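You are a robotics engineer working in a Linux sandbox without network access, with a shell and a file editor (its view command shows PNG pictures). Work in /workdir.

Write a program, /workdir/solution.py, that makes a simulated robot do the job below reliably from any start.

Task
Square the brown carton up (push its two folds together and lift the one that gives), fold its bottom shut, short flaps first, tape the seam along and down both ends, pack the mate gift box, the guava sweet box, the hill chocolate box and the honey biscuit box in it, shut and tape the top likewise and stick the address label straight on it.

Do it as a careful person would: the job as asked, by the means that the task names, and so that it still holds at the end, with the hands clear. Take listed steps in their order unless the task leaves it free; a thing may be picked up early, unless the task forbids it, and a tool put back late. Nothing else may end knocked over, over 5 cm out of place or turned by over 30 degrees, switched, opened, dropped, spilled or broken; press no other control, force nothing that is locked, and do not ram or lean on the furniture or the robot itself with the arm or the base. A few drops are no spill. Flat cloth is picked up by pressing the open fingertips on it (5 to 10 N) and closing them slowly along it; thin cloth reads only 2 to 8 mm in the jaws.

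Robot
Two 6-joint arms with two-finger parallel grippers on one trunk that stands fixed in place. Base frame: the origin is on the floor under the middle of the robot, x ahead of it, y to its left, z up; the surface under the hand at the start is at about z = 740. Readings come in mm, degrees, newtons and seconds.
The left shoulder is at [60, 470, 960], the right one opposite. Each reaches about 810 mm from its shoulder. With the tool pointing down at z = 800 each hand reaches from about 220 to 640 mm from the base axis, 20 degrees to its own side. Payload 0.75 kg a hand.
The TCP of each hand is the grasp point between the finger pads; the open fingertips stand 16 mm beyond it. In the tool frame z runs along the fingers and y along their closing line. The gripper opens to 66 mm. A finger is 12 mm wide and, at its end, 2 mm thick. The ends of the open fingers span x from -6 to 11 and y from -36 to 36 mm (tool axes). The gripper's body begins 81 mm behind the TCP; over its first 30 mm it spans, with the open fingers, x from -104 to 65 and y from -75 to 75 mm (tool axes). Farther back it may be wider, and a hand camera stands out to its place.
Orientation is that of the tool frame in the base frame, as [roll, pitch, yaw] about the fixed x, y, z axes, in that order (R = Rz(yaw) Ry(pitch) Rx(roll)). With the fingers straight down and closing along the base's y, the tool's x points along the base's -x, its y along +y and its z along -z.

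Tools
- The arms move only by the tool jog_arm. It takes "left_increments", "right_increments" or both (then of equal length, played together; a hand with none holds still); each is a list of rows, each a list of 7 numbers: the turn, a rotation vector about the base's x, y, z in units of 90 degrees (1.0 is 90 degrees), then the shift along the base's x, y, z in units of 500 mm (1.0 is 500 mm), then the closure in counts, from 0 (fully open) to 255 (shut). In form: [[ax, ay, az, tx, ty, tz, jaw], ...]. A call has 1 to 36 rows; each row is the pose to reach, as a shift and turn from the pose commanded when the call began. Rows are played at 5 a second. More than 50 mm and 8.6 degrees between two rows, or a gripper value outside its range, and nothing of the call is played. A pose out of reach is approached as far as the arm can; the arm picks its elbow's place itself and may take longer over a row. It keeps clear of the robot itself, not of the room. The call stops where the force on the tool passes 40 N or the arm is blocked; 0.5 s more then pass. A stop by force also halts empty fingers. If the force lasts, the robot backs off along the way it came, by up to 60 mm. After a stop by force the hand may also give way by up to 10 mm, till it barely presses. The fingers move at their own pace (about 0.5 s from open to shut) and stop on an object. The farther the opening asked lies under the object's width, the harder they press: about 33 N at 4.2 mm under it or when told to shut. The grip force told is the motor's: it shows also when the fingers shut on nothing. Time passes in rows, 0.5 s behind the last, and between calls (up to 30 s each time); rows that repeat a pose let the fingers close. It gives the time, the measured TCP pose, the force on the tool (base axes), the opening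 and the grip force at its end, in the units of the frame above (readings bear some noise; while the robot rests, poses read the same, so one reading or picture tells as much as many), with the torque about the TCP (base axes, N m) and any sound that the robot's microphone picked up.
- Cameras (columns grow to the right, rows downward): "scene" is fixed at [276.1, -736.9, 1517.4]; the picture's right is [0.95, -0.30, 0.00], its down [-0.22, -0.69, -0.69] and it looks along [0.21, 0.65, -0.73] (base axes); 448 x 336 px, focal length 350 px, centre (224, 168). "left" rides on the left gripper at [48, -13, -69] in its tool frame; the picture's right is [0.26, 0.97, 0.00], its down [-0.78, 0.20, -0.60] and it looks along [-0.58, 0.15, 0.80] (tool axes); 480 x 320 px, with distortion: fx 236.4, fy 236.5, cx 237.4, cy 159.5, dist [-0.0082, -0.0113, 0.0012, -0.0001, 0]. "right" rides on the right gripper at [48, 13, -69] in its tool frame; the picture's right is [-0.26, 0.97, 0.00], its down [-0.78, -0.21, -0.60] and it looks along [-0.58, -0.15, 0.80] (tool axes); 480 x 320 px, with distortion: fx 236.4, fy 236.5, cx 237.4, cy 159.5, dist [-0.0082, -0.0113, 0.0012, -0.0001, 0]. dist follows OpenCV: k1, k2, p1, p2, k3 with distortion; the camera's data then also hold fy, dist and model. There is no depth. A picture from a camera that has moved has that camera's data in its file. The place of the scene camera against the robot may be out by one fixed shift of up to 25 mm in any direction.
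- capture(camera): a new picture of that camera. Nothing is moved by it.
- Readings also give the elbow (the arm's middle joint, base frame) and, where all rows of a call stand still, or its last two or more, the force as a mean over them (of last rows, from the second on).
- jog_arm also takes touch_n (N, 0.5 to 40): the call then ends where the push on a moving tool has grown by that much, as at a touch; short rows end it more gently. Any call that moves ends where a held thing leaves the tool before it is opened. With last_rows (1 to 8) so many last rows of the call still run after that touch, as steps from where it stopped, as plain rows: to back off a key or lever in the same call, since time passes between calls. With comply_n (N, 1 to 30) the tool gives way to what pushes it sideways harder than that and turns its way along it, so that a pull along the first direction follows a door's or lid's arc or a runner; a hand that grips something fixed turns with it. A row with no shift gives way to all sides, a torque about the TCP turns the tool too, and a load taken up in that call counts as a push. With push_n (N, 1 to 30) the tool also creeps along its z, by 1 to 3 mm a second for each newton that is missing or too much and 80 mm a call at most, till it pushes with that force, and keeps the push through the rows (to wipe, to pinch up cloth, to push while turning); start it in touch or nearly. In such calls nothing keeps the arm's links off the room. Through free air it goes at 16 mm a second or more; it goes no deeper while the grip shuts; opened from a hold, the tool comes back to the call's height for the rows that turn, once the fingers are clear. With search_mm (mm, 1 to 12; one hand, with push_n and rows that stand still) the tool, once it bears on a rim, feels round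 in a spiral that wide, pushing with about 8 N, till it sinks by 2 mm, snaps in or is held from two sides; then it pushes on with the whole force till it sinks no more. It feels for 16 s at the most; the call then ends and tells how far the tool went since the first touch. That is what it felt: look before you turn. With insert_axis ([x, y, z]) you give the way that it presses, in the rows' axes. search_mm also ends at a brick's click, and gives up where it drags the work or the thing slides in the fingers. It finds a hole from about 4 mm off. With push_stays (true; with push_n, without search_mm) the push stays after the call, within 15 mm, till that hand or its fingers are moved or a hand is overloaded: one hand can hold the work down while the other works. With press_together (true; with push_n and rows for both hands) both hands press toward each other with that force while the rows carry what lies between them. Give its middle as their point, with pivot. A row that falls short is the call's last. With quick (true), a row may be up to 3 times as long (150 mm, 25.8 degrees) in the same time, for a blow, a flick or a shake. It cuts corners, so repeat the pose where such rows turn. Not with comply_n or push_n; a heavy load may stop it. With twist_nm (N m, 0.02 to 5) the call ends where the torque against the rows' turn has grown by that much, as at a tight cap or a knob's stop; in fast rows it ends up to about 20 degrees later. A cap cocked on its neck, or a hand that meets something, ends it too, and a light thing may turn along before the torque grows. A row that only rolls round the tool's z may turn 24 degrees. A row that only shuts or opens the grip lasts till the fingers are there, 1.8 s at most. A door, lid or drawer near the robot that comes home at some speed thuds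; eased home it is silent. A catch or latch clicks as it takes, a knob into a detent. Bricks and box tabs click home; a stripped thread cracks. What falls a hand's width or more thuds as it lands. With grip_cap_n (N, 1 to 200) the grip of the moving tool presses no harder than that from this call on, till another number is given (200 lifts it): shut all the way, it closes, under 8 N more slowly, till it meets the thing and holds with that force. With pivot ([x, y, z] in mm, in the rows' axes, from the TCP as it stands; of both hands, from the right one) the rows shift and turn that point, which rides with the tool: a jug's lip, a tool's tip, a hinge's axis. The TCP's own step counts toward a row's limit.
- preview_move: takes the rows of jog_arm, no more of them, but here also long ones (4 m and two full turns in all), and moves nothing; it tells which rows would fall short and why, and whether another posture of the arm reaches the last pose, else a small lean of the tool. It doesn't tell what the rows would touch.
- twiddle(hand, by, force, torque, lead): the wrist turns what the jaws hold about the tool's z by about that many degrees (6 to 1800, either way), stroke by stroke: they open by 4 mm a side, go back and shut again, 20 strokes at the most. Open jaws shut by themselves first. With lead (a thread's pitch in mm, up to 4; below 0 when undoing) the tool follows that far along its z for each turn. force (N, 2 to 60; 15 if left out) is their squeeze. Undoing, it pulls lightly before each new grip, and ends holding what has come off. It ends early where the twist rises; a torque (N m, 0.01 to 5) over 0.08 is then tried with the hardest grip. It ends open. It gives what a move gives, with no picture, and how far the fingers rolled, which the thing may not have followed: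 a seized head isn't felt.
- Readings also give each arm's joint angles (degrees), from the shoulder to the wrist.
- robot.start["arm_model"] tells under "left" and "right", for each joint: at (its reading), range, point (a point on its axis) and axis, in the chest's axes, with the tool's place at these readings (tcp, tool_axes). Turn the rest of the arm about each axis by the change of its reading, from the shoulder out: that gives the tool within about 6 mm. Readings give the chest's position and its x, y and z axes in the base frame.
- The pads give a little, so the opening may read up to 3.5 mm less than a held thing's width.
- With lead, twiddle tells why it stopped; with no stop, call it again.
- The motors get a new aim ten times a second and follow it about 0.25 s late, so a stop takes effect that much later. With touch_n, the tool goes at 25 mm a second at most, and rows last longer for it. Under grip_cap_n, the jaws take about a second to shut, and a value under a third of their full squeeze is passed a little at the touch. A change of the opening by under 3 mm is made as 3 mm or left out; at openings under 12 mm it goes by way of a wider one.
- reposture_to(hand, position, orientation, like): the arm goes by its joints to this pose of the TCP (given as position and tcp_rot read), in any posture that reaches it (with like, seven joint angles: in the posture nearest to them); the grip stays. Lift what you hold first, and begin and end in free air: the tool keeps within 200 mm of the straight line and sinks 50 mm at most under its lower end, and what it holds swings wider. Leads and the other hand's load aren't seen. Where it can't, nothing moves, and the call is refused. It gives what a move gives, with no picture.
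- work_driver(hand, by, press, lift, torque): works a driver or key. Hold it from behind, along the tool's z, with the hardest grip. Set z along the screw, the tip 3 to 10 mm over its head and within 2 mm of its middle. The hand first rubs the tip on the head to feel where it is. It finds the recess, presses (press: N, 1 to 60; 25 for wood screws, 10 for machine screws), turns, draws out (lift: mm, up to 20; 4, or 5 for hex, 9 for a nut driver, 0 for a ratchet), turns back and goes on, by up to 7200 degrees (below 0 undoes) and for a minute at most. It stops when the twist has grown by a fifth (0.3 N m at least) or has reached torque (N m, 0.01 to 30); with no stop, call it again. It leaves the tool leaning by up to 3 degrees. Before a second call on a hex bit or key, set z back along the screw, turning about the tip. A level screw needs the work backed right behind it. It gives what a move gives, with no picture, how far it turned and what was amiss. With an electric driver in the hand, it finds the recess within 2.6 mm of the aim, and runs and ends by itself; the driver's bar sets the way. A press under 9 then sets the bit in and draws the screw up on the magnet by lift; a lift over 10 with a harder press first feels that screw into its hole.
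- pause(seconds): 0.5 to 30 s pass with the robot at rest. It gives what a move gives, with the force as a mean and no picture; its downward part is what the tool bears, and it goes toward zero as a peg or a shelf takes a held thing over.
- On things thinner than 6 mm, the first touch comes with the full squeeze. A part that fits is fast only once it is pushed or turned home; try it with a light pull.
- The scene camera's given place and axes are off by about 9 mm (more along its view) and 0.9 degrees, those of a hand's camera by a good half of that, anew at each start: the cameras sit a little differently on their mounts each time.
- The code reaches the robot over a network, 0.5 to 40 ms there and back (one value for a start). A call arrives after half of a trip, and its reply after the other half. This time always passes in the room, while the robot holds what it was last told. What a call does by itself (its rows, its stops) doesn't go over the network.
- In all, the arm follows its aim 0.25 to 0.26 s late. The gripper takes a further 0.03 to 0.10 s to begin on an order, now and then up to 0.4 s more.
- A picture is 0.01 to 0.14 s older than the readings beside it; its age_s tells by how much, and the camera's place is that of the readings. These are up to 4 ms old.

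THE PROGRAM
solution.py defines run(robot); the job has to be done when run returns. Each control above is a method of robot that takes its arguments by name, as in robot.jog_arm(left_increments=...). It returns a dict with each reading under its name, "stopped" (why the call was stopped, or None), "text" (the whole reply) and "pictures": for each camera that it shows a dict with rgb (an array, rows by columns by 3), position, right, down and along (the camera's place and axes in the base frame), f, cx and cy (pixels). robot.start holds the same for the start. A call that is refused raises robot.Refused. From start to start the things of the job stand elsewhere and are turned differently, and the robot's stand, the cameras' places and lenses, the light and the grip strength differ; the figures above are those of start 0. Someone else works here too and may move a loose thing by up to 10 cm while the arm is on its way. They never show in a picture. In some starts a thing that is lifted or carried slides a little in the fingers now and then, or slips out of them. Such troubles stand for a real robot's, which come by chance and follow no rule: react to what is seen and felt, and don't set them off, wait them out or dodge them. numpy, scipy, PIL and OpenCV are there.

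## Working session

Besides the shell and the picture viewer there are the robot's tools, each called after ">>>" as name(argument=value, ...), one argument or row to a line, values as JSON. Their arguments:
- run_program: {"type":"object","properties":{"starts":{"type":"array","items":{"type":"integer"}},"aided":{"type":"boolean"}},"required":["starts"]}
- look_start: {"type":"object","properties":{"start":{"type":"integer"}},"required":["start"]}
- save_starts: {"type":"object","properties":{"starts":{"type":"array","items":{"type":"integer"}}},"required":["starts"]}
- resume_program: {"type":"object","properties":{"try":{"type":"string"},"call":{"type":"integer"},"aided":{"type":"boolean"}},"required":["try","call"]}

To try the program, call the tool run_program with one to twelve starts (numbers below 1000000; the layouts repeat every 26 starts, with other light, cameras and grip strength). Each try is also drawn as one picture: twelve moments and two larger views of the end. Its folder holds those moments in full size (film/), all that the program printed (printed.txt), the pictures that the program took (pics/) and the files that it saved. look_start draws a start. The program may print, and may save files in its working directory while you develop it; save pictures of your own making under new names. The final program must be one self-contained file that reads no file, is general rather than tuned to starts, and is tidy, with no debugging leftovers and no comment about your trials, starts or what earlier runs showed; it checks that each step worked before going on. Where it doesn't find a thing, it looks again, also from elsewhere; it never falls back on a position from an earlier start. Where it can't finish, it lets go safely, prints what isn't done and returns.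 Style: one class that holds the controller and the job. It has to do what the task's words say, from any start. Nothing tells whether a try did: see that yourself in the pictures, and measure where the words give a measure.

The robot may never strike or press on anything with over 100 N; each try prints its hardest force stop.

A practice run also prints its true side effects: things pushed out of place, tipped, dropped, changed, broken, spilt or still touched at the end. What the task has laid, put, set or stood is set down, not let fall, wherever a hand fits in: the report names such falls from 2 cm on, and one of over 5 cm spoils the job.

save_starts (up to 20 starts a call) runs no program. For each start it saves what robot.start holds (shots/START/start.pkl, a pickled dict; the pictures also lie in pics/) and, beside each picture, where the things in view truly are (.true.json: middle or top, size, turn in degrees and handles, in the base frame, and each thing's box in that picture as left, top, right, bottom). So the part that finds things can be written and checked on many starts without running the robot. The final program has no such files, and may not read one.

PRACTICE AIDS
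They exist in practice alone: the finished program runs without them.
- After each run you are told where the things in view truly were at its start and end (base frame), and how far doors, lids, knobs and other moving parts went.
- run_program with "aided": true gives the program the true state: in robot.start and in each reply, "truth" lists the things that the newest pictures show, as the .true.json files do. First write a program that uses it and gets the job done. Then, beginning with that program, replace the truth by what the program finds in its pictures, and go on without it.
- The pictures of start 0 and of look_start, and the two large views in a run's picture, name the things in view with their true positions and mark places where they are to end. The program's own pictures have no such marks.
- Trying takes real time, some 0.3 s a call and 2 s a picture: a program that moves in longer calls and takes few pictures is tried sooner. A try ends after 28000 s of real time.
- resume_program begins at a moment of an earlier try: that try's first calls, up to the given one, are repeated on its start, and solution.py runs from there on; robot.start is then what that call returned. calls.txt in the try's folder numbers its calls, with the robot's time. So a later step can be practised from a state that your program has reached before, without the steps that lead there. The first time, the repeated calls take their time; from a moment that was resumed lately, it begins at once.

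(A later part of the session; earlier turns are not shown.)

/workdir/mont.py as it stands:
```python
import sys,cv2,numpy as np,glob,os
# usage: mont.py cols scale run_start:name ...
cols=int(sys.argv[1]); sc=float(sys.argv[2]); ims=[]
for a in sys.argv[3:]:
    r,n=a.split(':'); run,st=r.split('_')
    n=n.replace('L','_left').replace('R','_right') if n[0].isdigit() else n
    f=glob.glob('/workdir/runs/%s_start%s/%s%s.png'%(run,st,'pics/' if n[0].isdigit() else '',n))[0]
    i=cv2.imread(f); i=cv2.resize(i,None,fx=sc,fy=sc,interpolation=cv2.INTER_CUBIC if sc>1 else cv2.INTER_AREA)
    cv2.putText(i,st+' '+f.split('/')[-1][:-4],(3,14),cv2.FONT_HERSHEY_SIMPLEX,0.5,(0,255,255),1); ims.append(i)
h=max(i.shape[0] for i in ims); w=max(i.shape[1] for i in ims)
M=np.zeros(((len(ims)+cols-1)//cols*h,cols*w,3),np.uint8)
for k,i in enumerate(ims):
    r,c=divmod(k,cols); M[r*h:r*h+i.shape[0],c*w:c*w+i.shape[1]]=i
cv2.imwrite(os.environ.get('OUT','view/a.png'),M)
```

```bash
cd /workdir; cat src/f_flaps.py src/i_label.py src/z_tail.py
```

```text
    # The flaps

    def note_carton(self, rim, values):
        """`values` are those of carton_shape: place, shear and the flaps' angles."""
        self.carton = SimpleNamespace(rim=rim, place=vec(*values[:3]), shear=values[3], flaps=vec(*values[4:]))
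        size = 2 * HALF_WIDTH + 6, 2 * HALF_LENGTH + 6 + 2 * HALF_WIDTH * abs(sin(values[3])), rim - TABLE + FLAP * cos(min(values[4:]))
        self.obstacles['carton'] = block((*values[:2], TABLE), values[2], size)

    def see_carton(self, views, *flaps):
        """Finds the standing carton, with its flaps near one of the given sets of angles, or as they were."""
        c = self.carton
        guesses = [(*c.place, c.shear, *angles) for angles in flaps or [c.flaps]]
        self.note_carton(c.rim, self.find_card(views, lambda *v: carton_shape(c.rim, *v), guesses,
                                               (8, 8, 2, 0, 0, 0, 0, 0), (30, 30, 10, 8, 8, 8, 8, 8)))

    def frame(self, place=None):
        """The middle of the carton's rim, and its axes along and across."""
        x, y, yaw = self.carton.place if place is None else place
        return vec(x, y, self.carton.rim), heading(yaw + 90), heading(yaw)

    def carton_gap(self, place):
        """How far the carton that stands at a place is from what else stands there, such as the label on its feeder."""
        points = np.array([turn(Z * place[2]) @ vec(a, b, 0) for a in np.linspace(-89, 89, 9) for b in np.linspace(-124, 124, 11)])
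        return clearance(points + (*place[:2], TABLE + LABEL_HEIGHT), self.blocks('table', 'carton', *BOXES))

    def spot_near(self, spot):
        """A place for the standing carton, drawn back from `spot` as far as the label's feeder demands."""
        return min((vec(*spot) - (x, y, 0) for x in (0, 7, 14, 21) for y in (0, 10, 20)),
                   key=lambda place: norm(place - spot) + 4 * max(0, 18 - self.carton_gap(place)))

    def way_to(self, spot):
        """Four places by which the carton is slid to a spot: straight, or if it would brush the label, first back and aside."""
        def gap(way):
            return min(8, *(self.carton_gap(place) for a, b in zip((start, *way), way) for place in ((a + b) / 2, b)))

        start = self.carton.place
        aside = vec(start[0] - 14, spot[1], start[2])
        return max(np.linspace(start, spot, 5)[1:], (start - 14 * X, aside, (aside + spot) / 2, spot), key=gap)

    def push_back(self, spot):
        """If the standing carton has been shoved aside or turned, both hands bring it back in line with a spot."""
        c, along = self.carton, heading(spot[2] + 90)
        end, height = spot + along * ((c.place - spot) @ along), c.rim - 19
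        if norm((end - c.place) * (1, 1, 2.5)) > 22:
            self.travel(self.at_walls((c.place, height + 40, 0, 32), gap=45))
            self.move(self.at_walls((c.place, height, 0, 32), gap=16), step=25)
            self.move(self.at_walls((c.place, height, 0, 32), (end, height, 0, 32), squeeze=2), step=12, swing=4, hold=1)
            self.move(self.at_walls((end, height, 0, 32), (end, height + 60, 0, 34), gap=45))
            self.note_carton(c.rim, (*end, c.shear, *c.flaps))
            self.see_carton(self.overview())

    def on_flap(self, hinge, out, angle, radius, tool, opening):
        """The outer fingertip on a flap that is folded in by an angle."""
        point = hinge + radius * (Z * cos(angle) - out * sin(angle)) + 2 * (out * cos(angle) + Z * sin(angle))
        return tips_at(point, tool, opening, np.sign(tool[:, 1] @ out))

    def on_short_flap(self, hand, angle, opening, place=None, shear=0, lean=17, radius=None):
        """The left hand works the near short flap and the right hand the far one."""
        middle, along, across = self.frame(place)
        end, across = -SIDE[hand], turn(Z * shear) @ across
        out = end * np.cross(Z, across)
        tool = leaning(end * across, (end * across, lean - min(angle, 84) / 12), (out, min(angle / 2, 45)))
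        hinge = middle + end * HALF_LENGTH * along - 4 * Z - 12 * across
        return self.on_flap(hinge, out, angle, radius or 66 - min(angle, 100) / 10, tool, opening)

    def fold_short_flaps(self, spot):
        """Squares the carton by its short flaps and folds them in; the hands stay on them."""
        for _ in range(3):
            c = self.carton
            pinch = {h: next(p for p in (self.on_short_flap(h, 0, 4, None, c.shear, lean) for lean in range(17, 42, 3))
                             if leeway(h, backed(p, 45)) > 3) for h in HANDS}
            self.travel({h: [backed(pinch[h], 48, OPEN)] for h in HANDS})
            self.move({h: [shifted(pinch[h], 0, OPEN)] for h in HANDS}, step=20)
            self.grip(HANDS, 0)
            if all(self.holds(h, 4, 2.2) for h in HANDS):
                break
            self.move({h: [shifted(pinch[h], 0, OPEN), backed(pinch[h], 48, OPEN)] for h in HANDS})
            self.see_carton(self.overview())
        else:
            raise RuntimeError('the short flaps are not to be gripped')
        way = list(zip(self.way_to(spot), np.linspace(c.shear, 2, 5)[1:]))
        self.move({h: [shifted(self.on_short_flap(h, 0, 4, *stage), 0, 0) for stage in way] for h in HANDS}, step=15, swing=4, hold=1)
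        self.note_carton(c.rim, (*spot, 0, 0, 0, 0, 0))
        self.wipe_short_flaps(0)
        self.carton.place += self.frame()[1] * c.shear / 4  # it creeps as the flaps take its shear out

    def wipe_short_flaps(self, start):
        wipe = (8, 12), (16, 18), (24, 24), (34, 30), (46, 36), (60, 40), (75, 36), (90, 28), (100, 20)
        if not self.follow({h: [self.on_short_flap(h, *w) for w in wipe if w[0] > start] for h in HANDS}):
            raise RuntimeError('the short flaps do not fold')

    def wedged(self, distance, up, lean, opening):
        """The right hand over the seam, by its far fingertip."""
        middle, along, across = self.frame()
        tool = leaning(-across, (-across, 13), (-along, lean))
        return tips_at(middle + distance * along + up * Z, tool, opening, np.sign(tool[:, 1] @ -along))

    def on_long_flap(self, hand, *way):
        """The side of the shut fingers on a long flap's edge, through (angle, press).

        A push on the flap's face would slide the carton. The left hand works the back flap."""
        middle, along, across = self.frame()
        out, (distance, slant), poses = -SIDE[hand] * across, {LEFT: (95, 27), RIGHT: (-10, 0)}[hand], []
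        for angle, press in way:
            angle = max(angle, self.carton.flaps[2 + HANDS.index(hand)])
            tool = leaning(out, (out, np.interp(angle, (20, 90), (83, 55))), (along, slant))
            edge = middle + distance * along + (HALF_WIDTH + 1 - FLAP * sin(angle)) * out + FLAP * cos(angle) * Z
            poses.append((edge - press * Z - tool @ vec(12, 0, 1), tool, 0))
        return poses

    def trap_short_flaps(self):
        """Holds both short flaps down with the outsides of the right fingers until the back flap lies over them.

        Returns False if the back flap meets a short one that has sprung up, or if the fingers slip off its edge."""
        self.drop_lead(*HANDS)
        wedge = (-62, -14, 38, 20), (-48, -16, 26, 24), (-34, -21, 16, 40), (-28, -27, 7, OPEN)
        self.move({LEFT: [self.on_short_flap(LEFT, 104, 0, radius=r) for r in (50, 46, 46, 46)],
                   RIGHT: [self.wedged(*a) for a in wedge]}, step=12)
        self.settle([RIGHT], tries=1)
        self.go(LEFT, shifted(self.on_short_flap(LEFT, 80, 0, radius=46), 40 * Z + 25 * self.frame()[1]),
                *self.on_long_flap(LEFT, (50, -75), (0, -22)), swing=8)
        for way in ((0, 22), (15, 22), (30, 20), (45, 17)), ((57, 15),):
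            if self.go(LEFT, *self.on_long_flap(LEFT, *way), step=10) or self.lag(LEFT)[2] < -34 or self.lag(LEFT) @ self.frame()[2] < -8:
                self.move({LEFT: self.on_long_flap(LEFT, (30, -40)), RIGHT: [self.wedged(-20, 110, 0, 20)]}, step=20)
                return False
        self.go(RIGHT, self.wedged(-20, -27, 3, 40), self.wedged(-10, 70, 0, 20), *self.on_long_flap(RIGHT, (45, -70), (0, -22)), swing=8)
        return True

    def fold_long_flaps(self, spot):
        """Creases each long flap flat; they spring half way back, and keep the short ones down."""
        begin = (0, -10), (0, 5), (0, 22), (10, 22), (20, 22), (30, 20), (45, 17)
        finish = (70, 14), (82, 14), (92, 18), (92, 18), (72, 0), (52, -8), (45, -45)
        standing = HANDS
        for attempt in range(4):
            if len(standing) == 2 and attempt:
                self.travel({h: [shifted(self.on_short_flap(h, 30, 24, lean=24), 32 * Z)] for h in HANDS})
                self.wipe_short_flaps(20)
            if len(standing) == 1:
                hand, = standing
                self.travel({hand: self.on_long_flap(hand, (0, -45))})
                self.go(hand, *self.on_long_flap(hand, *begin, (57, 15), *finish), step=12)
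            elif self.trap_short_flaps():
                self.move({LEFT: self.on_long_flap(LEFT, *finish), RIGHT: self.on_long_flap(RIGHT, *begin)}, step=12)
                self.go(RIGHT, *self.on_long_flap(RIGHT, (57, 15), *finish), step=12)
            self.carton.shear = 0
            self.see_carton(self.overview(), (88, 88, 50, 50), (55, 55, 0, 0), (88, 88, 50, 0), (88, 88, 0, 50))
            self.push_back(spot)
            standing = [hand for hand, angle in zip(HANDS, self.carton.flaps[2:]) if angle < 30]
            if not standing:
                return
        raise RuntimeError('the long flaps do not fold')

    # The label

    def at_label(self, middle, yaw, slant, opening, back=0):
        """The left jaws on the free end of a level label, which they come at from the side by `slant`."""
        way = heading(yaw - slant)
        point = middle - 45 * heading(yaw) + 18 * heading(yaw + 90) - back * way
        return tips_at(point, axes(way * cos(20) - Z * sin(20), np.cross(way, Z)), opening)

    def on_top(self, distance, up, opening):
        """The right fingertips on the label."""
        middle, along, across = self.frame()
        return tips_at(middle + distance * along + 40 * across + (up + 2) * Z, leaning(-Z, (-across, 29)), opening)

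    def take_label(self):
        """Peels the label off its feeder; returns the slant at which it is held."""
        self.search(LEFT, 'label', self.seek_label, vec(600, 100, TABLE) if self.label is None else self.label)
        middle, yaw = vec(*self.label[:2], TABLE + LABEL_HEIGHT), self.label[2]
        slant = next((a for a in (55, 62, 70, 78) if leeway(LEFT, self.at_label(middle, yaw, a, 0), True) > 6), 55)
        self.repose(LEFT, self.at_label(middle + 60 * Z, yaw, slant, 32, 70), True)
        self.go(LEFT, self.at_label(middle, yaw, slant, 32, 45))
        self.settle([LEFT], 1.5)
        for _ in range(3):
            self.go(LEFT, self.at_label(middle, yaw, slant, 32), step=12)
            self.settle([LEFT], 1.5, 1)
            self.grip([LEFT], 0)
            if self.read(LEFT)[2] < 2.5:
                break
            self.grip([LEFT], 32)  # the jaws have caught the feeder's lip as well
            middle = middle - 4 * heading(yaw)
        self.go(LEFT, *(self.at_label(middle - back * heading(yaw) + up * Z, yaw, slant, 0)
                        for back, up in ((10, 20), (20, 50), (40, 90), (80, 160))), step=12)
        return slant

    def see_label(self, views, middle, yaw, droop):
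        """How far the label's middle and yaw are from those given; None if it is not seen near them."""
        guess = vec(*(middle - LABEL[0] / 2 * heading(yaw)), yaw, droop)
        values, _, agree = self.fit(views, lambda v: [('white', label_shape(*v))], guess, (15, 15, 2, 10, 1 + droop / 5), (16, 10, 6, 4))
        shift = values[:3] + LABEL[0] / 2 * heading(values[3]) - middle
        return (shift * (1, 1, 0), values[3] - yaw) if agree > .35 else None

    def stick_label(self):
        """Lays the label on the back flap, its hanging end first, and smooths it down by spreading the right fingers."""
        def over(distance, up, opening=0, back=0):
            return self.at_label(spot + distance * along + up * Z, yaw, slant, opening, back)

        middle, along, across = self.frame()
        spot, yaw = middle + 42 * across + 2 * Z, yaw_of(-along)
        for _ in range(3):
            slant = self.take_label()
            self.move({LEFT: [over(-12, 150), over(-12, 95)],
                       RIGHT: [self.resting(RIGHT), watching(RIGHT, middle - 110 * across + 330 * Z, spot + 60 * Z)]})
            self.settle([LEFT], 1.5)
            if miss := self.see_label([self.look(RIGHT)], spot - 12 * along + 95 * Z, yaw, 58):
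                break
            self.go(LEFT, over(-12, 150, OPEN, 60))
        else:
            raise RuntimeError('the label does not come off its feeder')
        spot, yaw = spot - miss[0] * (norm(miss[0]) > 7), yaw - miss[1] * (abs(miss[1]) > 3)
        self.go(LEFT, over(-10, 45), over(0, 12), step=9)
        self.travel({RIGHT: [self.on_top(-24, 70, 4)]})
        self.go(RIGHT, self.on_top(-24, 20, 4), self.on_top(-24, -5, 4), step=14)
        self.go(RIGHT, self.on_top(-24, -5, 60), hold=2)
        self.go(LEFT, over(0, 12, 14), over(0, 12, 14, 40), step=8)
        self.go(LEFT, over(0, 70, 14, 110))
        self.go(RIGHT, self.on_top(-24, 45, 60), hold=1)
        self.go(RIGHT, self.on_top(22, 45, 4), self.on_top(22, 20, 4), self.on_top(22, -5, 4), step=14, hold=1)
        self.go(RIGHT, self.on_top(22, -5, 60), hold=2)
        self.go(RIGHT, self.on_top(22, 80, 60))
        self.repose(LEFT, self.resting(LEFT), False)
        views = self.overview()
        self.see_carton(views)
        middle, along, across = self.frame()
        miss = self.see_label(views, middle + 42 * across + 2 * Z, yaw_of(-along), 0)
        if not miss or abs(miss[1]) > 8:
            raise RuntimeError('the label does not lie straight on the carton')

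    # The whole job

    def plan(self):
        def shut(side, spot, tab):
            return [(f'fold the short {side} flaps', lambda: self.fold_short_flaps(self.spot_near(spot))),
                    (f'fold the long {side} flaps', lambda: self.fold_long_flaps(self.spot_near(spot))),
                    (f'tape the {side}', lambda: self.tape(self.spot_near(spot), tab))]

        return [('find the things', self.survey), ('make room', self.make_room), ('square the carton up', self.square_up),
                ('stand it up', self.stand_up), *shut('bottom', BOTTOM_SPOT, 60), ('turn it over', self.turn_over),
                ('pack the boxes', self.pack), *shut('top', TOP_SPOT, 47), ('stick the label on', self.stick_label)]

    def let_go(self):
        """Sets down what the hands hold, and draws them back."""
        if self.gun_home is not None and self.has_gun():
            self.put_gun()
        for hand in HANDS:
            if len(self.load[hand]):
                position, tool, _ = self.pose(hand)
                self.go(hand, shifted(self.goal[hand], (TABLE - (self.load[hand] @ tool.T + position)[:, 2].min()) * Z), step=10, touch_n=12)
        self.grip(HANDS, OPEN)
        self.move({h: [shifted(backed(self.pose(h), 50), 60 * Z, OPEN)] for h in HANDS})

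    def run(self):
        plan = self.plan()
        for k, (_, step) in enumerate(plan):
            try:
                step()
            except (RuntimeError, self.robot.Refused) as trouble:
                print(f'Stopped: {trouble}. Not done: ' + ', '.join(name for name, _ in plan[k:]) + '.')
                with contextlib.suppress(RuntimeError, self.robot.Refused):
                    self.let_go()
                return
        print('The carton is packed, taped and labelled.')


def run(robot):
    CartonJob(robot).run()
```

```bash
cd /workdir; cat src/g_tape.py
```

```text
    # Taping

    def on_handle(self, place, up, opening):
        """The right hand on the handle of the gun that lies at a place, as it holds it to tape."""
        return on_gun(HANDLE, *place) + up * Z, turn(Z * place[2]) @ turn(Y * -36) @ turn(X * 180), opening

    def on_butt(self, place, end, up, opening, ahead=0, lean=0):
        """The right hand from above on the end of the handle, with its camera toward the gun's nose or (-1) away."""
        way = heading(place[2])
        return on_gun(BUTT, *place) + up * Z + ahead * way, leaning(end * way, (-way, lean)), opening

    def rolling(self, distance, up, tilt, aside=0):
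        """The right hand with the gun's roller at a place by the seam, and its handle raised by `tilt`."""
        middle, along, across = self.frame()
        frame = np.column_stack([-along * cos(tilt) - Z * sin(tilt), Z * cos(tilt) - along * sin(tilt), -across])
        roller = middle + distance * along + (aside + self.gun_aside) * across + (up + 2) * Z
        return roller + frame @ (GUN_GRIP - ROLLER), frame @ turn(Y * self.gun_swing) @ GUN_SAG, 0

    def gun_margin(self, place):
        """Above zero if the hand can take the gun at a place as it must, and its wrist stays bent the usual way."""
        poses = [self.on_handle(place, up, 56) for up in (0, 42, 95, 170)]
        q = np.array([inverse(RIGHT, p) for p in poses])
        return min(10 * place[3] - 1, q[:, 3].min(), q[:, 4].min() - 8, 152 - q[:, 5].max(), min(leeway(RIGHT, p) for p in poses) - 8,
                   clearance(hull(56) @ poses[0][1].T + poses[0][0], self.blocks('table', 'gun')) / 2)

    def gun_spot(self):
        """The place nearest to the gun's own where the hand takes it well."""
        changes = sorted(itertools.product(range(-40, 101, 10), range(-60, 61, 10), range(-30, 61, 5)), key=lambda c: norm(vec(*c) * (1, 1, 2)))
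        spots = (vec(*(self.gun_home[:3] + change), 1) for change in changes)
        return next((spot for spot in spots if self.gun_margin(spot) > 5), self.gun_home)

    def tip_gun(self, views):
        """If the gun is seen to stand on its roll, handle down or up, tips it onto its side; returns whether it did.

        Where the hand has no room for that, it first slides the gun into the open. By choice the hub is left up."""
        def way(side, goal, end, lean):
            rolled = [tips_at(point + ((up - 18) * cos(angle) + 32 * sin(angle)) * Z,
                              turn(nose * side * angle) @ leaning(end * nose, (-nose, lean)), 0)
                      for point, angle in ((foot, 0), (goal, 0), (goal, 20), (goal, 40), (goal, 60))]
            return [backed(rolled[0], 70, OPEN), backed(rolled[0], 0, OPEN), *rolled, backed(rolled[-1], 0, OPEN), backed(rolled[-1], 70, OPEN)]

        def room(poses):
            return min(leeway_along(RIGHT, poses), *(inverse(RIGHT, p)[4] - 15 for p in poses),
                       *(clearance(self.body(RIGHT, p), self.blocks('gun')) for p in poses))

        handle, score, up = max(((*self.scan(views, 'red', up, (length, 30), range(0, 180, 6), self.tabletop & (self.cells[..., 1] < 0)), up)
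                                 for up, length in ((42, 110), (175, 80))), key=lambda found: found[1])
        foot = vec(*handle[:2], TABLE)
        in_line = (np.abs((self.cells - foot) @ turn(Z * handle[2])) < (180, 55, 1)).all(2)
        rolls = (self.floor_map(views, colour, 70).clip(0) * self.tabletop * in_line for colour in ('orange', 'card'))
        roll = next((roll for roll in rolls if roll.sum() * CELL ** 2 > 400), None)  # in the shade tape looks like card
        if score < .6 or roll is None:
            return False
        nose = unit(np.tensordot(roll, self.cells - foot, 2))
        for side, goal in itertools.product((1, -1), np.linspace(foot, vec(*GUN_SPOT, TABLE) - 90 * nose, 3)):
            poses = max((way(side, goal, end, lean) for end in (1, -1) for lean in (0, 20, 35, -8)), key=room)
            if room(poses) > 0:
                break
        else:
            return False
        self.travel({RIGHT: poses[:1]})
        for pose in poses[1:]:
            self.go(RIGHT, pose, step=15, hold=2)
        self.gun = vec(*(goal + 80 * nose)[:2], 0, 0)
        return True

    def see_gun(self, closely):
        """Finds the gun; returns whether it lies as it was thought to."""
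        def seek(views):
            return self.seek_gun(views, self.cells[..., 1] < 0) or len(views) > 2 and self.tip_gun(views)

        before = self.gun
        if closely:
            self.repose(RIGHT, self.on_handle(before, 140, OPEN), False)
        if not (closely and self.seek_gun([self.look(RIGHT)], np.linalg.norm(self.cells[..., :2] - before[:2], axis=2) < 240)):
            self.search(RIGHT, 'tape gun', seek, before)
        return norm(self.gun[:2] - before[:2]) < 25 and abs(wrap(self.gun[2] - before[2])) < 12 and self.gun[3] == before[3] != 0

    def move_gun(self, spot):
        """Slides the gun to a spot; from afar, or from its wrong side, it is lifted till it hangs and laid down there.

        One that only a leaning hand reaches is just drawn nearer."""
        def reach(place, up, ahead=0, lean=0):
            return min(3, max(leeway(RIGHT, self.on_butt(place, end, up, 0, ahead, lean)) for end in (1, -1)))

        def way(end):
            if not hang:
                return [self.on_butt(place + wrap(spot - place) * k, end, 3, 0, 0, lean) for k in np.linspace(0, 1, 6)]
            laying = (290, 150, 0), (275, 150, 35), (238, 150, 35), (195, 30, 35), (168, 0, 30), (80, 0, 12), (5, 0, 0)
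            return [self.on_butt(place, end, 290, 0)] + [self.on_butt(spot, end * place[3], up, 0, *rest) for up, *rest in laying]

        def room(end):
            poses = [self.on_butt(place, end, 0, OPEN, 0, lean)] + way(end)
            return end + min(leeway_along(RIGHT, poses[:2]), leeway_along(RIGHT, poses[2 if hang else 1:]),
                             *(clearance(self.body(RIGHT, p), self.blocks('table', 'gun')) for p in poses))

        place, hang = self.gun, self.gun[3] < 0 or norm(self.gun[:2] - spot[:2]) > 130
        lean = max((0, 20, -20, 40, -40), key=lambda lean: reach(place, 70, lean=lean))
        if lean or hang and reach(place, 290) < 0:
            hang, spot = False, place + (*(110 * unit(GUN_SPOT - on_gun(BUTT, *place)[:2])), 0, 0)
        elif hang:
            spot = max((spot - (back, 0, 0, 0) for back in range(0, 130, 10)), key=lambda spot: reach(spot, 290, 150))
        for end in sorted((1, -1), key=room, reverse=True):
            self.travel({RIGHT: [self.on_butt(place, end, 70, OPEN, 0, lean)]})
            if not self.go(RIGHT, self.on_butt(place, end, 0, OPEN, 0, lean), step=15):
                break
            self.go(RIGHT, self.on_butt(place, end, 90, OPEN, 0, lean))
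        else:
            return
        self.settle([RIGHT], tries=1)
        self.grip([RIGHT], 0, grip_cap_n=14 if hang else 200)
        poses = way(end)
        if self.holds(RIGHT, 23, 3):
            del self.obstacles['gun']
            self.load[RIGHT] = vec(0, 0, 260) + BOX_POINTS * 90 if hang else np.zeros((1, 3))
            if hang and self.has_gun(self.go(RIGHT, poses.pop(0), step=15, hold=3)):
                self.grip([RIGHT], 0, grip_cap_n=200)
                self.has_gun(self.travel({RIGHT: [poses.pop(0)]}, step=30, swing=8))
            if self.has_gun():
                self.go(RIGHT, *poses, step=10, swing=4, hold=1)
            self.load[RIGHT] = np.zeros((0, 3))
            self.note_gun(spot)
        self.grip([RIGHT], OPEN, grip_cap_n=200)
        self.go(RIGHT, shifted(self.goal[RIGHT], 80 * Z))

    def lift_gun(self):
        """Lifts the gun, at first with a light grip, so that it sags as far as it ever will."""
        def pose(up, opening):
            return self.on_handle(self.gun, up, opening)

        self.go(RIGHT, pose(42, 56))
        self.settle([RIGHT])
        self.go(RIGHT, pose(0, 56), step=15)
        self.settle([RIGHT], tries=1)
        self.grip([RIGHT], 0, grip_cap_n=20)
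        lifted = self.holds(RIGHT, 23, 3) and not self.go(RIGHT, *(pose(up, 0) for up in (10, 22, 36, 52, 70, 95, 120, 145, 170)))
        self.grip([RIGHT], 0, grip_cap_n=200)
        if lifted and self.holds(RIGHT, 23, 3):
            self.load[RIGHT] = (GUN_HULL - GUN_GRIP) @ GUN_SAG
            del self.obstacles['gun']
        elif self.holds(RIGHT, 23, 3):
            self.go(RIGHT, pose(0, 0), pose(0, 56), pose(60, 56), step=15)
        else:
            self.go(RIGHT, shifted(self.goal[RIGHT], 0, 56), pose(170, 56))
        return self.has_gun()

    def take_gun(self):
        for _ in range(12):
            handy = self.gun_margin(self.gun) > 0
            if not self.see_gun(handy):
                continue
            if self.gun_home is None:
                self.gun_home = self.gun
            if not handy:
                self.move_gun(self.gun_spot())
            elif self.lift_gun():
                return
        raise RuntimeError('the tape gun is not to be gripped')

    def has_gun(self, stop=None):
        if stop == 'slip' or not self.holds(RIGHT, 25, 8):
            self.load[RIGHT] = np.zeros((0, 3))
        return len(self.load[RIGHT]) > 0

    def bring_gun(self, pose, left):
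        """Carries the gun to pose(), and the left hand to left(); if it has slipped out, it is picked up again.

        The gun is swung close by the robot, clear of what stands along the far side of the table."""
        close_by = vec(290, -450, 1060), turn(Z * -50) @ turn(Y * 70) @ turn(X * 90) @ GUN_SAG, 0
        for _ in range(4):
            if not self.has_gun():
                self.gun = vec(*(self.pose(RIGHT)[0] + self.pose(RIGHT)[1] @ GUN_SAG.T @ -GUN_GRIP)[:2], 0, 0)
                self.go(RIGHT, shifted(self.goal[RIGHT], 50 * Z, OPEN))
                self.see_carton(self.overview())
                self.take_gun()
            if self.has_gun(self.travel({RIGHT: [close_by, pose()], LEFT: [left()]}, step=36, swing=9)):
                return
        raise RuntimeError('the tape gun keeps slipping out')

    def put_gun(self):
        spot = self.gun_spot()
        for _ in range(3):
            self.bring_gun(lambda: self.on_handle(spot, 130, 0), lambda: self.resting(LEFT))
            if self.has_gun(self.go(RIGHT, self.on_handle(spot, 75, 0))):
                break
        self.go(RIGHT, self.on_handle(spot, 0, 0), step=12, hold=1)
        self.load[RIGHT] = np.zeros((0, 3))
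        self.grip([RIGHT], 56)
        self.go(RIGHT, self.on_handle(spot, 110, 56), step=28)
        self.note_gun(spot)
        if norm((spot - self.gun_home) * (1, 1, 1.6, 0)) > 32:
            self.move_gun(self.gun_home)

    def astride(self, up, aside=0):
        """The left hand with a fingertip on each long flap; it is rolled a little, against the give of its wrist."""
        middle, along, across = self.frame()
        return tips_at(middle + 62 * along + aside * across + (up + 2) * Z, turn(along * -1.7) @ leaning(-along, (along, 38)), OPEN)

    def beside_seam(self, up):
        """The left hand with both fingertips on the back flap, clear of the tape."""
        middle, along, across = self.frame()
        return tips_at(middle + 20 * along + 70 * across + (up + 2) * Z, leaning(across, (across, 45)), 56)

    def along_seam(self):
        """The left hand where its camera looks along the seam."""
        middle, along, across = self.frame()
        return watching(LEFT, middle + 225 * along + 20 * across + 185 * Z, middle - 45 * along + 10 * Z)

    def sight_gun(self, flaps):
        """Returns how far the gun's aim has to go aside for its roller to be on the seam, and how far aside the carton is seen."""
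        view, c, (position, tool, _) = self.look(LEFT), self.carton, self.pose(RIGHT)
        frame = tool @ GUN_SAG.T @ turn(Y * -self.gun_swing)
        roller = position + frame @ (ROLLER - GUN_GRIP)
        place, _, carton_agrees = self.fit([view], lambda v: [('card', carton_shape(c.rim, *v, 0, *flaps))],
                                           c.place, (12, 12, 4), (20, 12, 6, 4))
        miss, _, gun_agrees = self.fit([view], lambda v: [('orange', tape_shape(roller + frame @ v[:3], frame @ turn(Y * v[3])))],
                                       (0, 0, 0, 0), (6, 6, 20, 3), (28, 16, 8, 4))
        if min(carton_agrees, gun_agrees) < .25:
            return 0, 0
        middle, _, across = self.frame(place)
        aside = (roller + frame @ miss[:3] - middle) @ across
        c.place[2] = (c.place[2] + place[2]) / 2
        middle, _, across = self.frame()
        return (roller - middle) @ across - aside - self.gun_aside, (place - c.place) @ across

    def roll(self, *way, step=10, **options):
        """Takes the gun through places as `rolling` has them; returns the sounds that it made."""
        before = len(self.heard)
        if self.has_gun():
            self.has_gun(self.go(RIGHT, *(self.rolling(*place) for place in way), step=step, swing=4, **options))
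        return self.heard[before:]

    def start_tape(self, low):
        """Presses the roller on the far end till the tape is heard to run off. Returns where it is aimed, or None."""
        self.roll((-166, 20, 82), (-162, -10, 90), step=30)
        sighted = self.gun_aside
        for aim, aside in (-88, 0), (-82, 16), (-82, -16), (-72, 0):
            self.gun_aside = sighted + aside
            self.roll((-157, low, 95), step=30)
            self.roll((aim, low, 100, 10), hold=1)
            if 'rip' in self.roll((aim, low + 27, 100, 10), step=7):
                return aim
            self.roll((-157, low + 27, 92), step=25)
        self.roll((-160, 0, 88), (-168, 45, 74), step=25)
        return None

    def roll_on_top(self, aim):
        """Rolls over the far edge, higher if it catches there, and sets the roller on the middle of the seam.

        The gun tends to swing in the jaws at the edge, and the seam then holds its roller aside till that is lifted."""
        along, on_top = self.frame()[1], (-62, 3, 66)
        self.roll((aim, 0, 100, 8), (aim - 8, 12, 98, 6), (aim - 8, 21, 96, 4), (aim - 8, 8, 90), (-82, 5, 79), on_top, step=8)
        for up in 16, 26, 36:
            if self.lag(RIGHT) @ along > 14:
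                self.roll((-74, up, 68), (-62, up, 66), on_top, step=8)
        self.go(LEFT, self.astride(15), shifted(self.astride(35), 45 * along), self.along_seam(), step=45, swing=8.4, hold=1)
        for _ in range(3):
            swing = np.clip(self.gun_swing + self.sight_gun((90, 90, 90, 90))[0] / GUN_REACH, -10, 10)
            if abs(swing - self.gun_swing) < 2 and self.holds(RIGHT, 23, 2.2):
                self.gun_swing = swing
                break
            self.roll((-84, 35, 66), step=8)
            self.gun_swing = swing
            self.roll((-84, 35, 66), (-84, 35, 66), (-80, 3, 66), step=8)

    def roll_along(self, slack):
        """Rolls along the seam till the roller drops over the near edge.

        Returns where that was, and how much lower than usual the gun had to be aimed."""
        self.go(LEFT, shifted(self.beside_seam(60), 110 * self.frame()[1]), self.beside_seam(35), step=45, swing=8.4)
        self.go(LEFT, self.beside_seam(-14), step=14)
        self.roll((-30, 1 - slack / 3, 60), (40, -2 - slack * 2 / 3, 52), (90, -5 - slack, 40), (112, -5 - slack, 34), step=14)
        levels = [self.lag(RIGHT)[2]]
        for edge in range(122, 175, 7):
            self.roll((edge, -5 - slack, 32), step=7)
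            levels.append(self.lag(RIGHT)[2])
            if levels[-1] > max(levels[0] + 5, 5.5) or levels[-2] > levels[0] + 5:
                break
        return edge, np.clip(-2 - levels[0] - slack, 0, 10)

    def end_tape(self, tab, slack, edge, lower):
        """Rolls down the near end, and raises the handle till the blade cuts. Returns whether it was heard to."""
        low, aim = 26 - tab - lower, 104 - slack
        self.roll((edge, -lower, 26), (edge - 4, 2 - lower, 22), (114, -1 - lower, 22), (aim, -5 - lower, 22), (aim, low, 22), step=7)
        cut = any('snap' in self.roll((aim, up, tilt - 20), (108, up, tilt - 10), (120, up, tilt - 4), (140, up, tilt), step=7)
                  for tilt, up in ((56, low), (66, low), (66, low + 12), (70, low + 18)))
        self.roll((165, -20, 58), (175, 10, 58), (175, 70, 58), (175, 70, 58, -100), step=25)
        return cut

    def lay_tape(self, tab):
        """Rolls tape up the far end, along the seam and down the near end, while the left hand holds the carton.

        Tape only takes where the roller bears hard on the card, so the roller is aimed well into the carton;
        the joints give, and so do the jaws, the weaker the more. Returns whether one whole strip was laid and cut."""
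        self.gun_aside = self.gun_swing = 0
        self.bring_gun(lambda: self.rolling(-168, 45, 74), self.along_seam)
        miss, seen = self.sight_gun(self.carton.flaps)
        self.gun_aside, aside = miss + 7, 2 + np.clip(seen / 2, -4, 4)
        self.travel({LEFT: [self.astride(75, aside)]})
        self.go(LEFT, self.astride(40, aside), self.astride(-14, aside), step=15)
        laid = self.tips(LEFT)[2] < self.carton.rim + 20 and abs(self.lag(LEFT) @ self.frame()[2]) < 12
        if laid := laid and (aim := self.start_tape(15 - tab)):
            self.heard, slack = '', np.clip(.85 * (32 - self.now['right_finger_force']), 0, 10)
            self.roll_on_top(aim)
            ending = self.roll_along(slack)
            whole = 'snap' not in self.heard
            laid = self.end_tape(tab, slack, *ending) and whole
        self.go(LEFT, shifted(self.goal[LEFT], 65 * Z))
        return laid

    def taped(self, view, start, end):
        """The share of a line that is orange in a view: as red as the card beside it, but less blue."""
        points = np.linspace(start, end, 20) + vec(10, -10, -58, 58)[:, None, None] * self.frame()[2]
        shades = np.log(sample(view.rgb, self.project(view, points)) + 8)
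        red, _, blue = (shades[:2] - np.median(np.vstack(shades[2:]), 0)).T
        return ((red > -.3) & (red - blue > .14)).any(1).mean()

    def tape_seen(self, hand):
        """Whether the left hand sees the strip come along the seam and go down the near end, or the right one, down the far end."""
        middle, along, across = self.frame()
        if hand == LEFT:
            poses = [watching(hand, middle + 235 * along + 150 * across + 190 * Z, middle + 50 * along)]
        else:
            poses = [watching(hand, middle - out * along - 190 * across + 130 * Z, middle - 110 * along - 20 * Z, -60)
                     for out in (215, 190, 165)]
        self.travel({hand: [max(poses, key=lambda pose: min(leeway(hand, pose), 5))]})
        view, c = self.look(hand), self.carton
        place = self.fit([view], lambda v: [('card', carton_shape(c.rim, *v, 0, 90, 90, 90, 90))], c.place, (10, 10, 3), (14, 10, 6, 4))[0]
        middle, along, _ = self.frame(place)
        end = middle - SIDE[hand] * (HALF_LENGTH + 2) * along
        lines = [(end - 12 * Z, end - 34 * Z)]
        if hand == LEFT:  # the seam glares from the far end
            lines.append((middle + 20 * along + 2 * Z, middle + 112 * along + 2 * Z))
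        return all(self.taped(view, *line) > .72 for line in lines)

    def tape(self, spot, tab):
        self.gun_home = None
        for _ in range(5):
            self.take_gun()
            taped = self.lay_tape(tab) and self.tape_seen(LEFT)
            try:
                self.put_gun()
            except RuntimeError as trouble:
                if self.has_gun():
                    raise
                print(f'The tape gun is not put back: {trouble}.')
            self.see_carton(self.overview(), (90, 90, 90, 90), self.carton.flaps)
            taped = taped and self.tape_seen(RIGHT)
            self.travel({RIGHT: [self.resting(RIGHT)]})
            if taped:
                return
            self.push_back(spot)
        raise RuntimeError('the tape does not lie all along the seam')
```

```bash
cd /workdir; OUT=view/x.png python mont.py 4 0.8 128_102:096L 128_102:097R 128_102:124L 128_102:125R 128_102:138L 128_102:139R 128_102:141R 128_102:143R 128_102:152L 128_102:166L 128_102:194L 128_102:195R 128_102:197R 128_102:199R 128_102:213L 128_102:214R; ls runs/128_start102; cat runs/128_start102/printed.txt; cut -c1-150 runs/128_start102/calls.txt | sed -n 70,190p
```

```text
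calls.txt
film
film.png
pics
printed.txt
solution.py
Stopped: the left hand does not reach [525.  10. 956.]. Not done: tape the bottom, turn it over, pack the boxes, fold the short top flaps, fold the long top flaps, tape the top, stick the label on.
70 96.3 s jog_arm
71 97.9 s jog_arm
72 105.6 s jog_arm
73 106.4 s jog_arm
74 107.1 s jog_arm
75 108.4 s jog_arm
76 109.4 s jog_arm
77 110.5 s jog_arm
78 112.5 s jog_arm
79 112.5 s capture
80 112.6 s capture
81 115.2 s jog_arm
82 116.3 s jog_arm
83 117.5 s jog_arm
84 119.8 s jog_arm
85 120.8 s jog_arm
86 121.7 s jog_arm
87 122.7 s jog_arm
88 123.6 s jog_arm
89 124.5 s jog_arm
90 126.0 s jog_arm
91 126.9 s jog_arm
92 127.8 s jog_arm
93 128.8 s jog_arm
94 131.3 s jog_arm
95 134.9 s jog_arm
96 138.3 s jog_arm
97 139.2 s jog_arm
98 142.9 s jog_arm
99 147.7 s jog_arm
100 152.7 s jog_arm
101 154.8 s jog_arm
102 154.8 s capture
103 154.9 s capture
104 159.7 s jog_arm
105 159.7 s capture
106 161.4 s jog_arm
107 162.5 s jog_arm
108 164.7 s jog_arm
109 167.1 s jog_arm
110 167.8 s jog_arm
111 172.9 s jog_arm
112 173.8 s jog_arm
113 175.8 s jog_arm
114 175.8 s capture
115 176.0 s capture
116 178.5 s jog_arm
117 178.5 s capture
118 180.8 s jog_arm
119 180.8 s capture
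120 182.4 s jog_arm
121 183.6 s jog_arm
122 185.7 s jog_arm
123 188.1 s jog_arm
124 188.8 s jog_arm
125 196.0 s jog_arm
126 196.1 s capture
127 199.0 s jog_arm
128 200.9 s jog_arm
129 202.5 s jog_arm
130 203.4 s jog_arm
131 205.3 s jog_arm
132 206.7 s jog_arm
133 212.4 s jog_arm
134 214.6 s jog_arm
135 217.1 s jog_arm
136 220.3 s jog_arm
137 225.2 s jog_arm
138 225.2 s capture
139 228.5 s jog_arm
140 229.9 s jog_arm
141 234.6 s jog_arm
142 235.7 s jog_arm
143 236.7 s jog_arm
144 237.6 s jog_arm
145 238.5 s jog_arm
146 239.5 s jog_arm
147 240.4 s jog_arm
148 241.3 s jog_arm
149 242.3 s jog_arm
150 246.8 s jog_arm
151 250.6 s jog_arm
152 253.5 s jog_arm
153 257.1 s jog_arm
154 260.6 s jog_arm
155 263.9 s jog_arm
156 265.1 s jog_arm
157 273.0 s jog_arm
158 274.9 s jog_arm
159 276.7 s jog_arm
160 277.6 s jog_arm
161 281.4 s jog_arm
162 281.4 s capture
163 281.6 s capture
164 284.0 s jog_arm
165 284.0 s capture
166 287.8 s jog_arm
167 287.8 s capture
168 289.4 s jog_arm
169 290.8 s jog_arm
170 292.7 s jog_arm
171 295.4 s jog_arm
172 296.1 s jog_arm
173 304.1 s jog_arm
174 308.9 s jog_arm
175 309.8 s jog_arm
176 311.9 s jog_arm
177 312.9 s jog_arm
178 314.2 s jog_arm
179 318.0 s jog_arm
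180 318.0 s capture
181 318.1 s capture
182 319.8 s jog_arm
183 320.5 s jog_arm
184 321.9 s jog_arm
```

View /workdir/view/x.png

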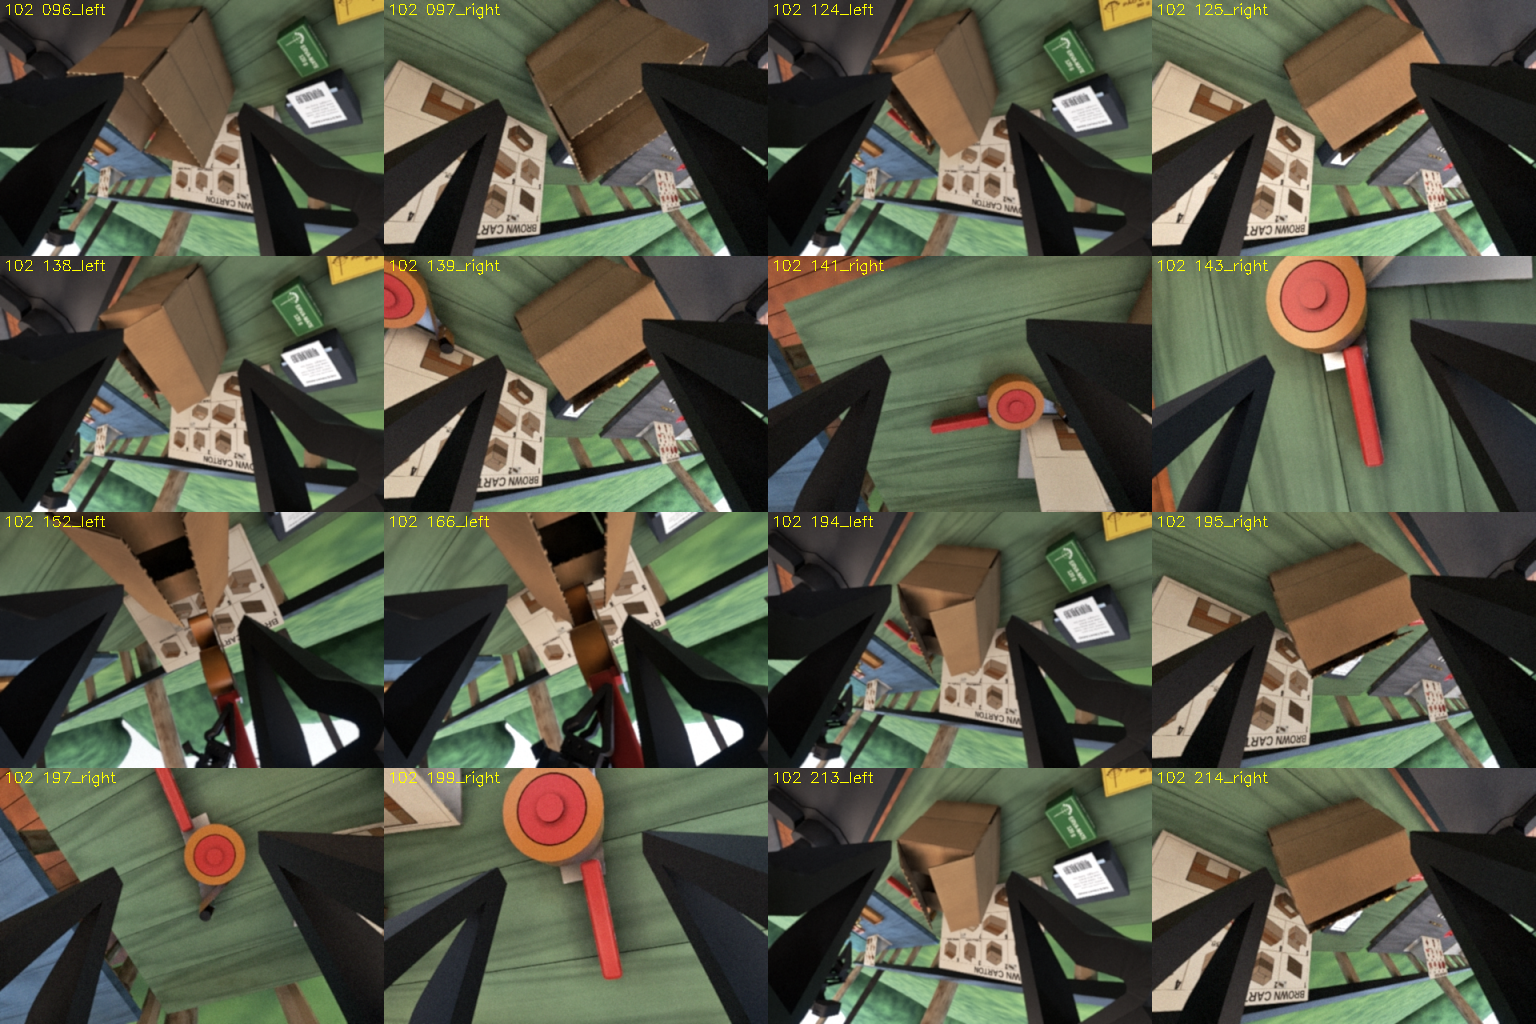

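```bash
cd /workdir; cat src/h_pack.py; OUT=view/x.png python mont.py 3 1.2 128_102:124L 128_102:138L 128_102:152L 128_102:166L 128_102:194L 128_102:195R; ls runs/128_start102/film; ls runs/128_start102/pics | grep png | sed -n 20,60p | tr '\n' ' '
```

```text
    # Turning the carton over and packing it

    def at_walls(self, *way, gap=0, squeeze=0):
        """Both hands' fingertips at the long walls, through (place, height, roll, lean)."""
        ways = {h: [] for h in HANDS}
        for hand, ((x, y, yaw), z, roll, lean) in itertools.product(HANDS, way):
            out, up = -SIDE[hand] * heading(yaw), turn(heading(yaw) * roll) @ Z
            point = vec(x, y, z) + (HALF_WIDTH + 3 + 6 * abs(sin(lean)) + gap) * out
            ways[hand].append(pressing(hand, tips_at(point, axes(-out * cos(lean) - up * sin(lean), up), OPEN), -squeeze * out))
        return ways

    def carry(self, *way):
        """Squeezes the carton between both hands, takes it along a way and lets go.

        The fingertips only hold while they stand square to the walls."""
        self.move(self.at_walls(way[0], gap=16), step=25)
        self.move(self.at_walls(way[0], squeeze=3), step=12)
        for stage in way:
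            stop = self.move(self.at_walls(stage, squeeze=17), step=15, swing=7)
            if stop or norm(self.tips(LEFT) - self.tips(RIGHT)) < 2 * HALF_WIDTH - 15:
                raise RuntimeError('the carton has slipped')
        self.move(self.at_walls(way[-1], gap=16), step=12)

    def turn_over(self):
        """Rolls the carton onto its end and on onto its taped bottom."""
        if self.make_room():
            self.see_carton(self.overview())

        def spot(place, ahead):
            return place + vec(*heading(place[2] - 90)[:2], 0) * ahead

        start, end = self.carton.place, vec(*TURN_SPOT)
        turned = spot(vec(*start[:2], end[2]), -20)
        self.travel(self.at_walls((spot(start, -20), 945, 0, 30), gap=45))
        self.carry((spot(start, -20), 908, 0, 30), (turned, 908, 0, 30), (turned, 905, 0, 4), (spot(end, -20), 905, 0, 4))
        self.carry((spot(end, 20), 905, 0, 4), (spot(end, 20), 935, 0, 2), (spot(end, 45), 972, -30, 0),
                   (spot(end, 15), 968, -60, 0), (end, 930, -90, 0), (end, 882, -90, 0))
        place = self.spot_near(PACK_SPOT)
        start, end = spot(end, 54), spot(place, -14)
        landing = vec(end[0], *TURN_SPOT[1:])
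        self.carry((start, 884, -90, 0), (start, 915, -100, 0), (start, 925, -135, 0), (landing, 890, -180, -4),
                   (landing, 842, -180, -8), (landing, 822, -180, -20), (landing, 824, -180, -30), (end, 824, -180, -30))
        self.move(self.at_walls((end, 900, -180, -34), gap=70))
        self.note_carton(TABLE + WALL + 3, (*place, 0, 0, 0, 0, 0))
        self.see_carton(self.overview())

    def in_carton(self, name, end, height, tilt=0):
        """The left hand with a box whose underside is at a height over its stack's place."""
        middle, along, _ = self.frame()
        distance, lean, offset = STACKS[name]
        box = box_at(self.boxes[name].size, *(middle + distance * along)[:2], yaw_of(along), height)
        position, tool, _ = self.box_grip(box, 1, lean, offset)
        return position, turn(along * tilt) @ tool, 0

    def pack_box(self, name):
        """Tries to set a box on its stack in the carton; returns whether it lies there."""
        ends = self.packing_ends(name, self.boxes[name])
        if not ends:
            if not (self.park(name, False) or self.drag_box(name)):
                raise RuntimeError(f'the {name} is out of reach')
            return False
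        end = min(ends, key=lambda e: abs(wrap(yaw_of(heading(self.boxes[name].yaw) * e) - 175)))
        if not self.take_box(LEFT, name, end, *STACKS[name][1:]):
            return False
        height = TABLE + 7 + sum(self.boxes[n].size[2] for n in self.packed if STACKS[n] == STACKS[name])
        over = self.carton.rim + FLAP + 20
        tilt = next((a for a in (0, 6, 12) if leeway(LEFT, self.in_carton(name, 1, over, a)) > 4), 18)
        if not self.carried(LEFT, name, self.travel({LEFT: [raised(self.goal[LEFT]), self.in_carton(name, 1, over, tilt)]}, step=55, swing=14)):
            return False
        self.go(LEFT, self.in_carton(name, 1, over - 70, tilt / 2), self.in_carton(name, 1, over - 110), step=22)
        self.settle([LEFT])
        self.go(LEFT, self.in_carton(name, 1, height - 3), step=14, hold=1)
        if self.lag(LEFT)[2] < -20:
            raise RuntimeError(f'the {name} does not go into the carton')
        self.put_box(LEFT)
        self.go(LEFT, *(shifted(self.in_carton(name, 1, z, a), 0, OPEN) for z, a in ((over - 110, 0), (over - 70, tilt / 2), (over, tilt))))
        return True

    def pack(self):
        for name in BOXES:
            if not any(self.pack_box(name) for _ in range(6)):
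                raise RuntimeError(f'the {name} is not to be packed')
            self.packed.append(name)
        self.see_carton(self.overview())
00_0s.png
01_26s.png
02_45s.png
03_68s.png
04_85s.png
05_106s.png
06_127s.png
07_153s.png
08_182s.png
09_235s.png
10_281s.png
11_322s.png
055_left.png 056_right.png 081_left.png 082_right.png 096_left.png 097_right.png 124_left.png 125_right.png 127_right.png 138_left.png 139_right.png 141_right.png 143_right.png 152_left.png 166_left.png 194_left.png 195_right.png 197_right.png 199_right.png 213_left.png 214_right.png 
```

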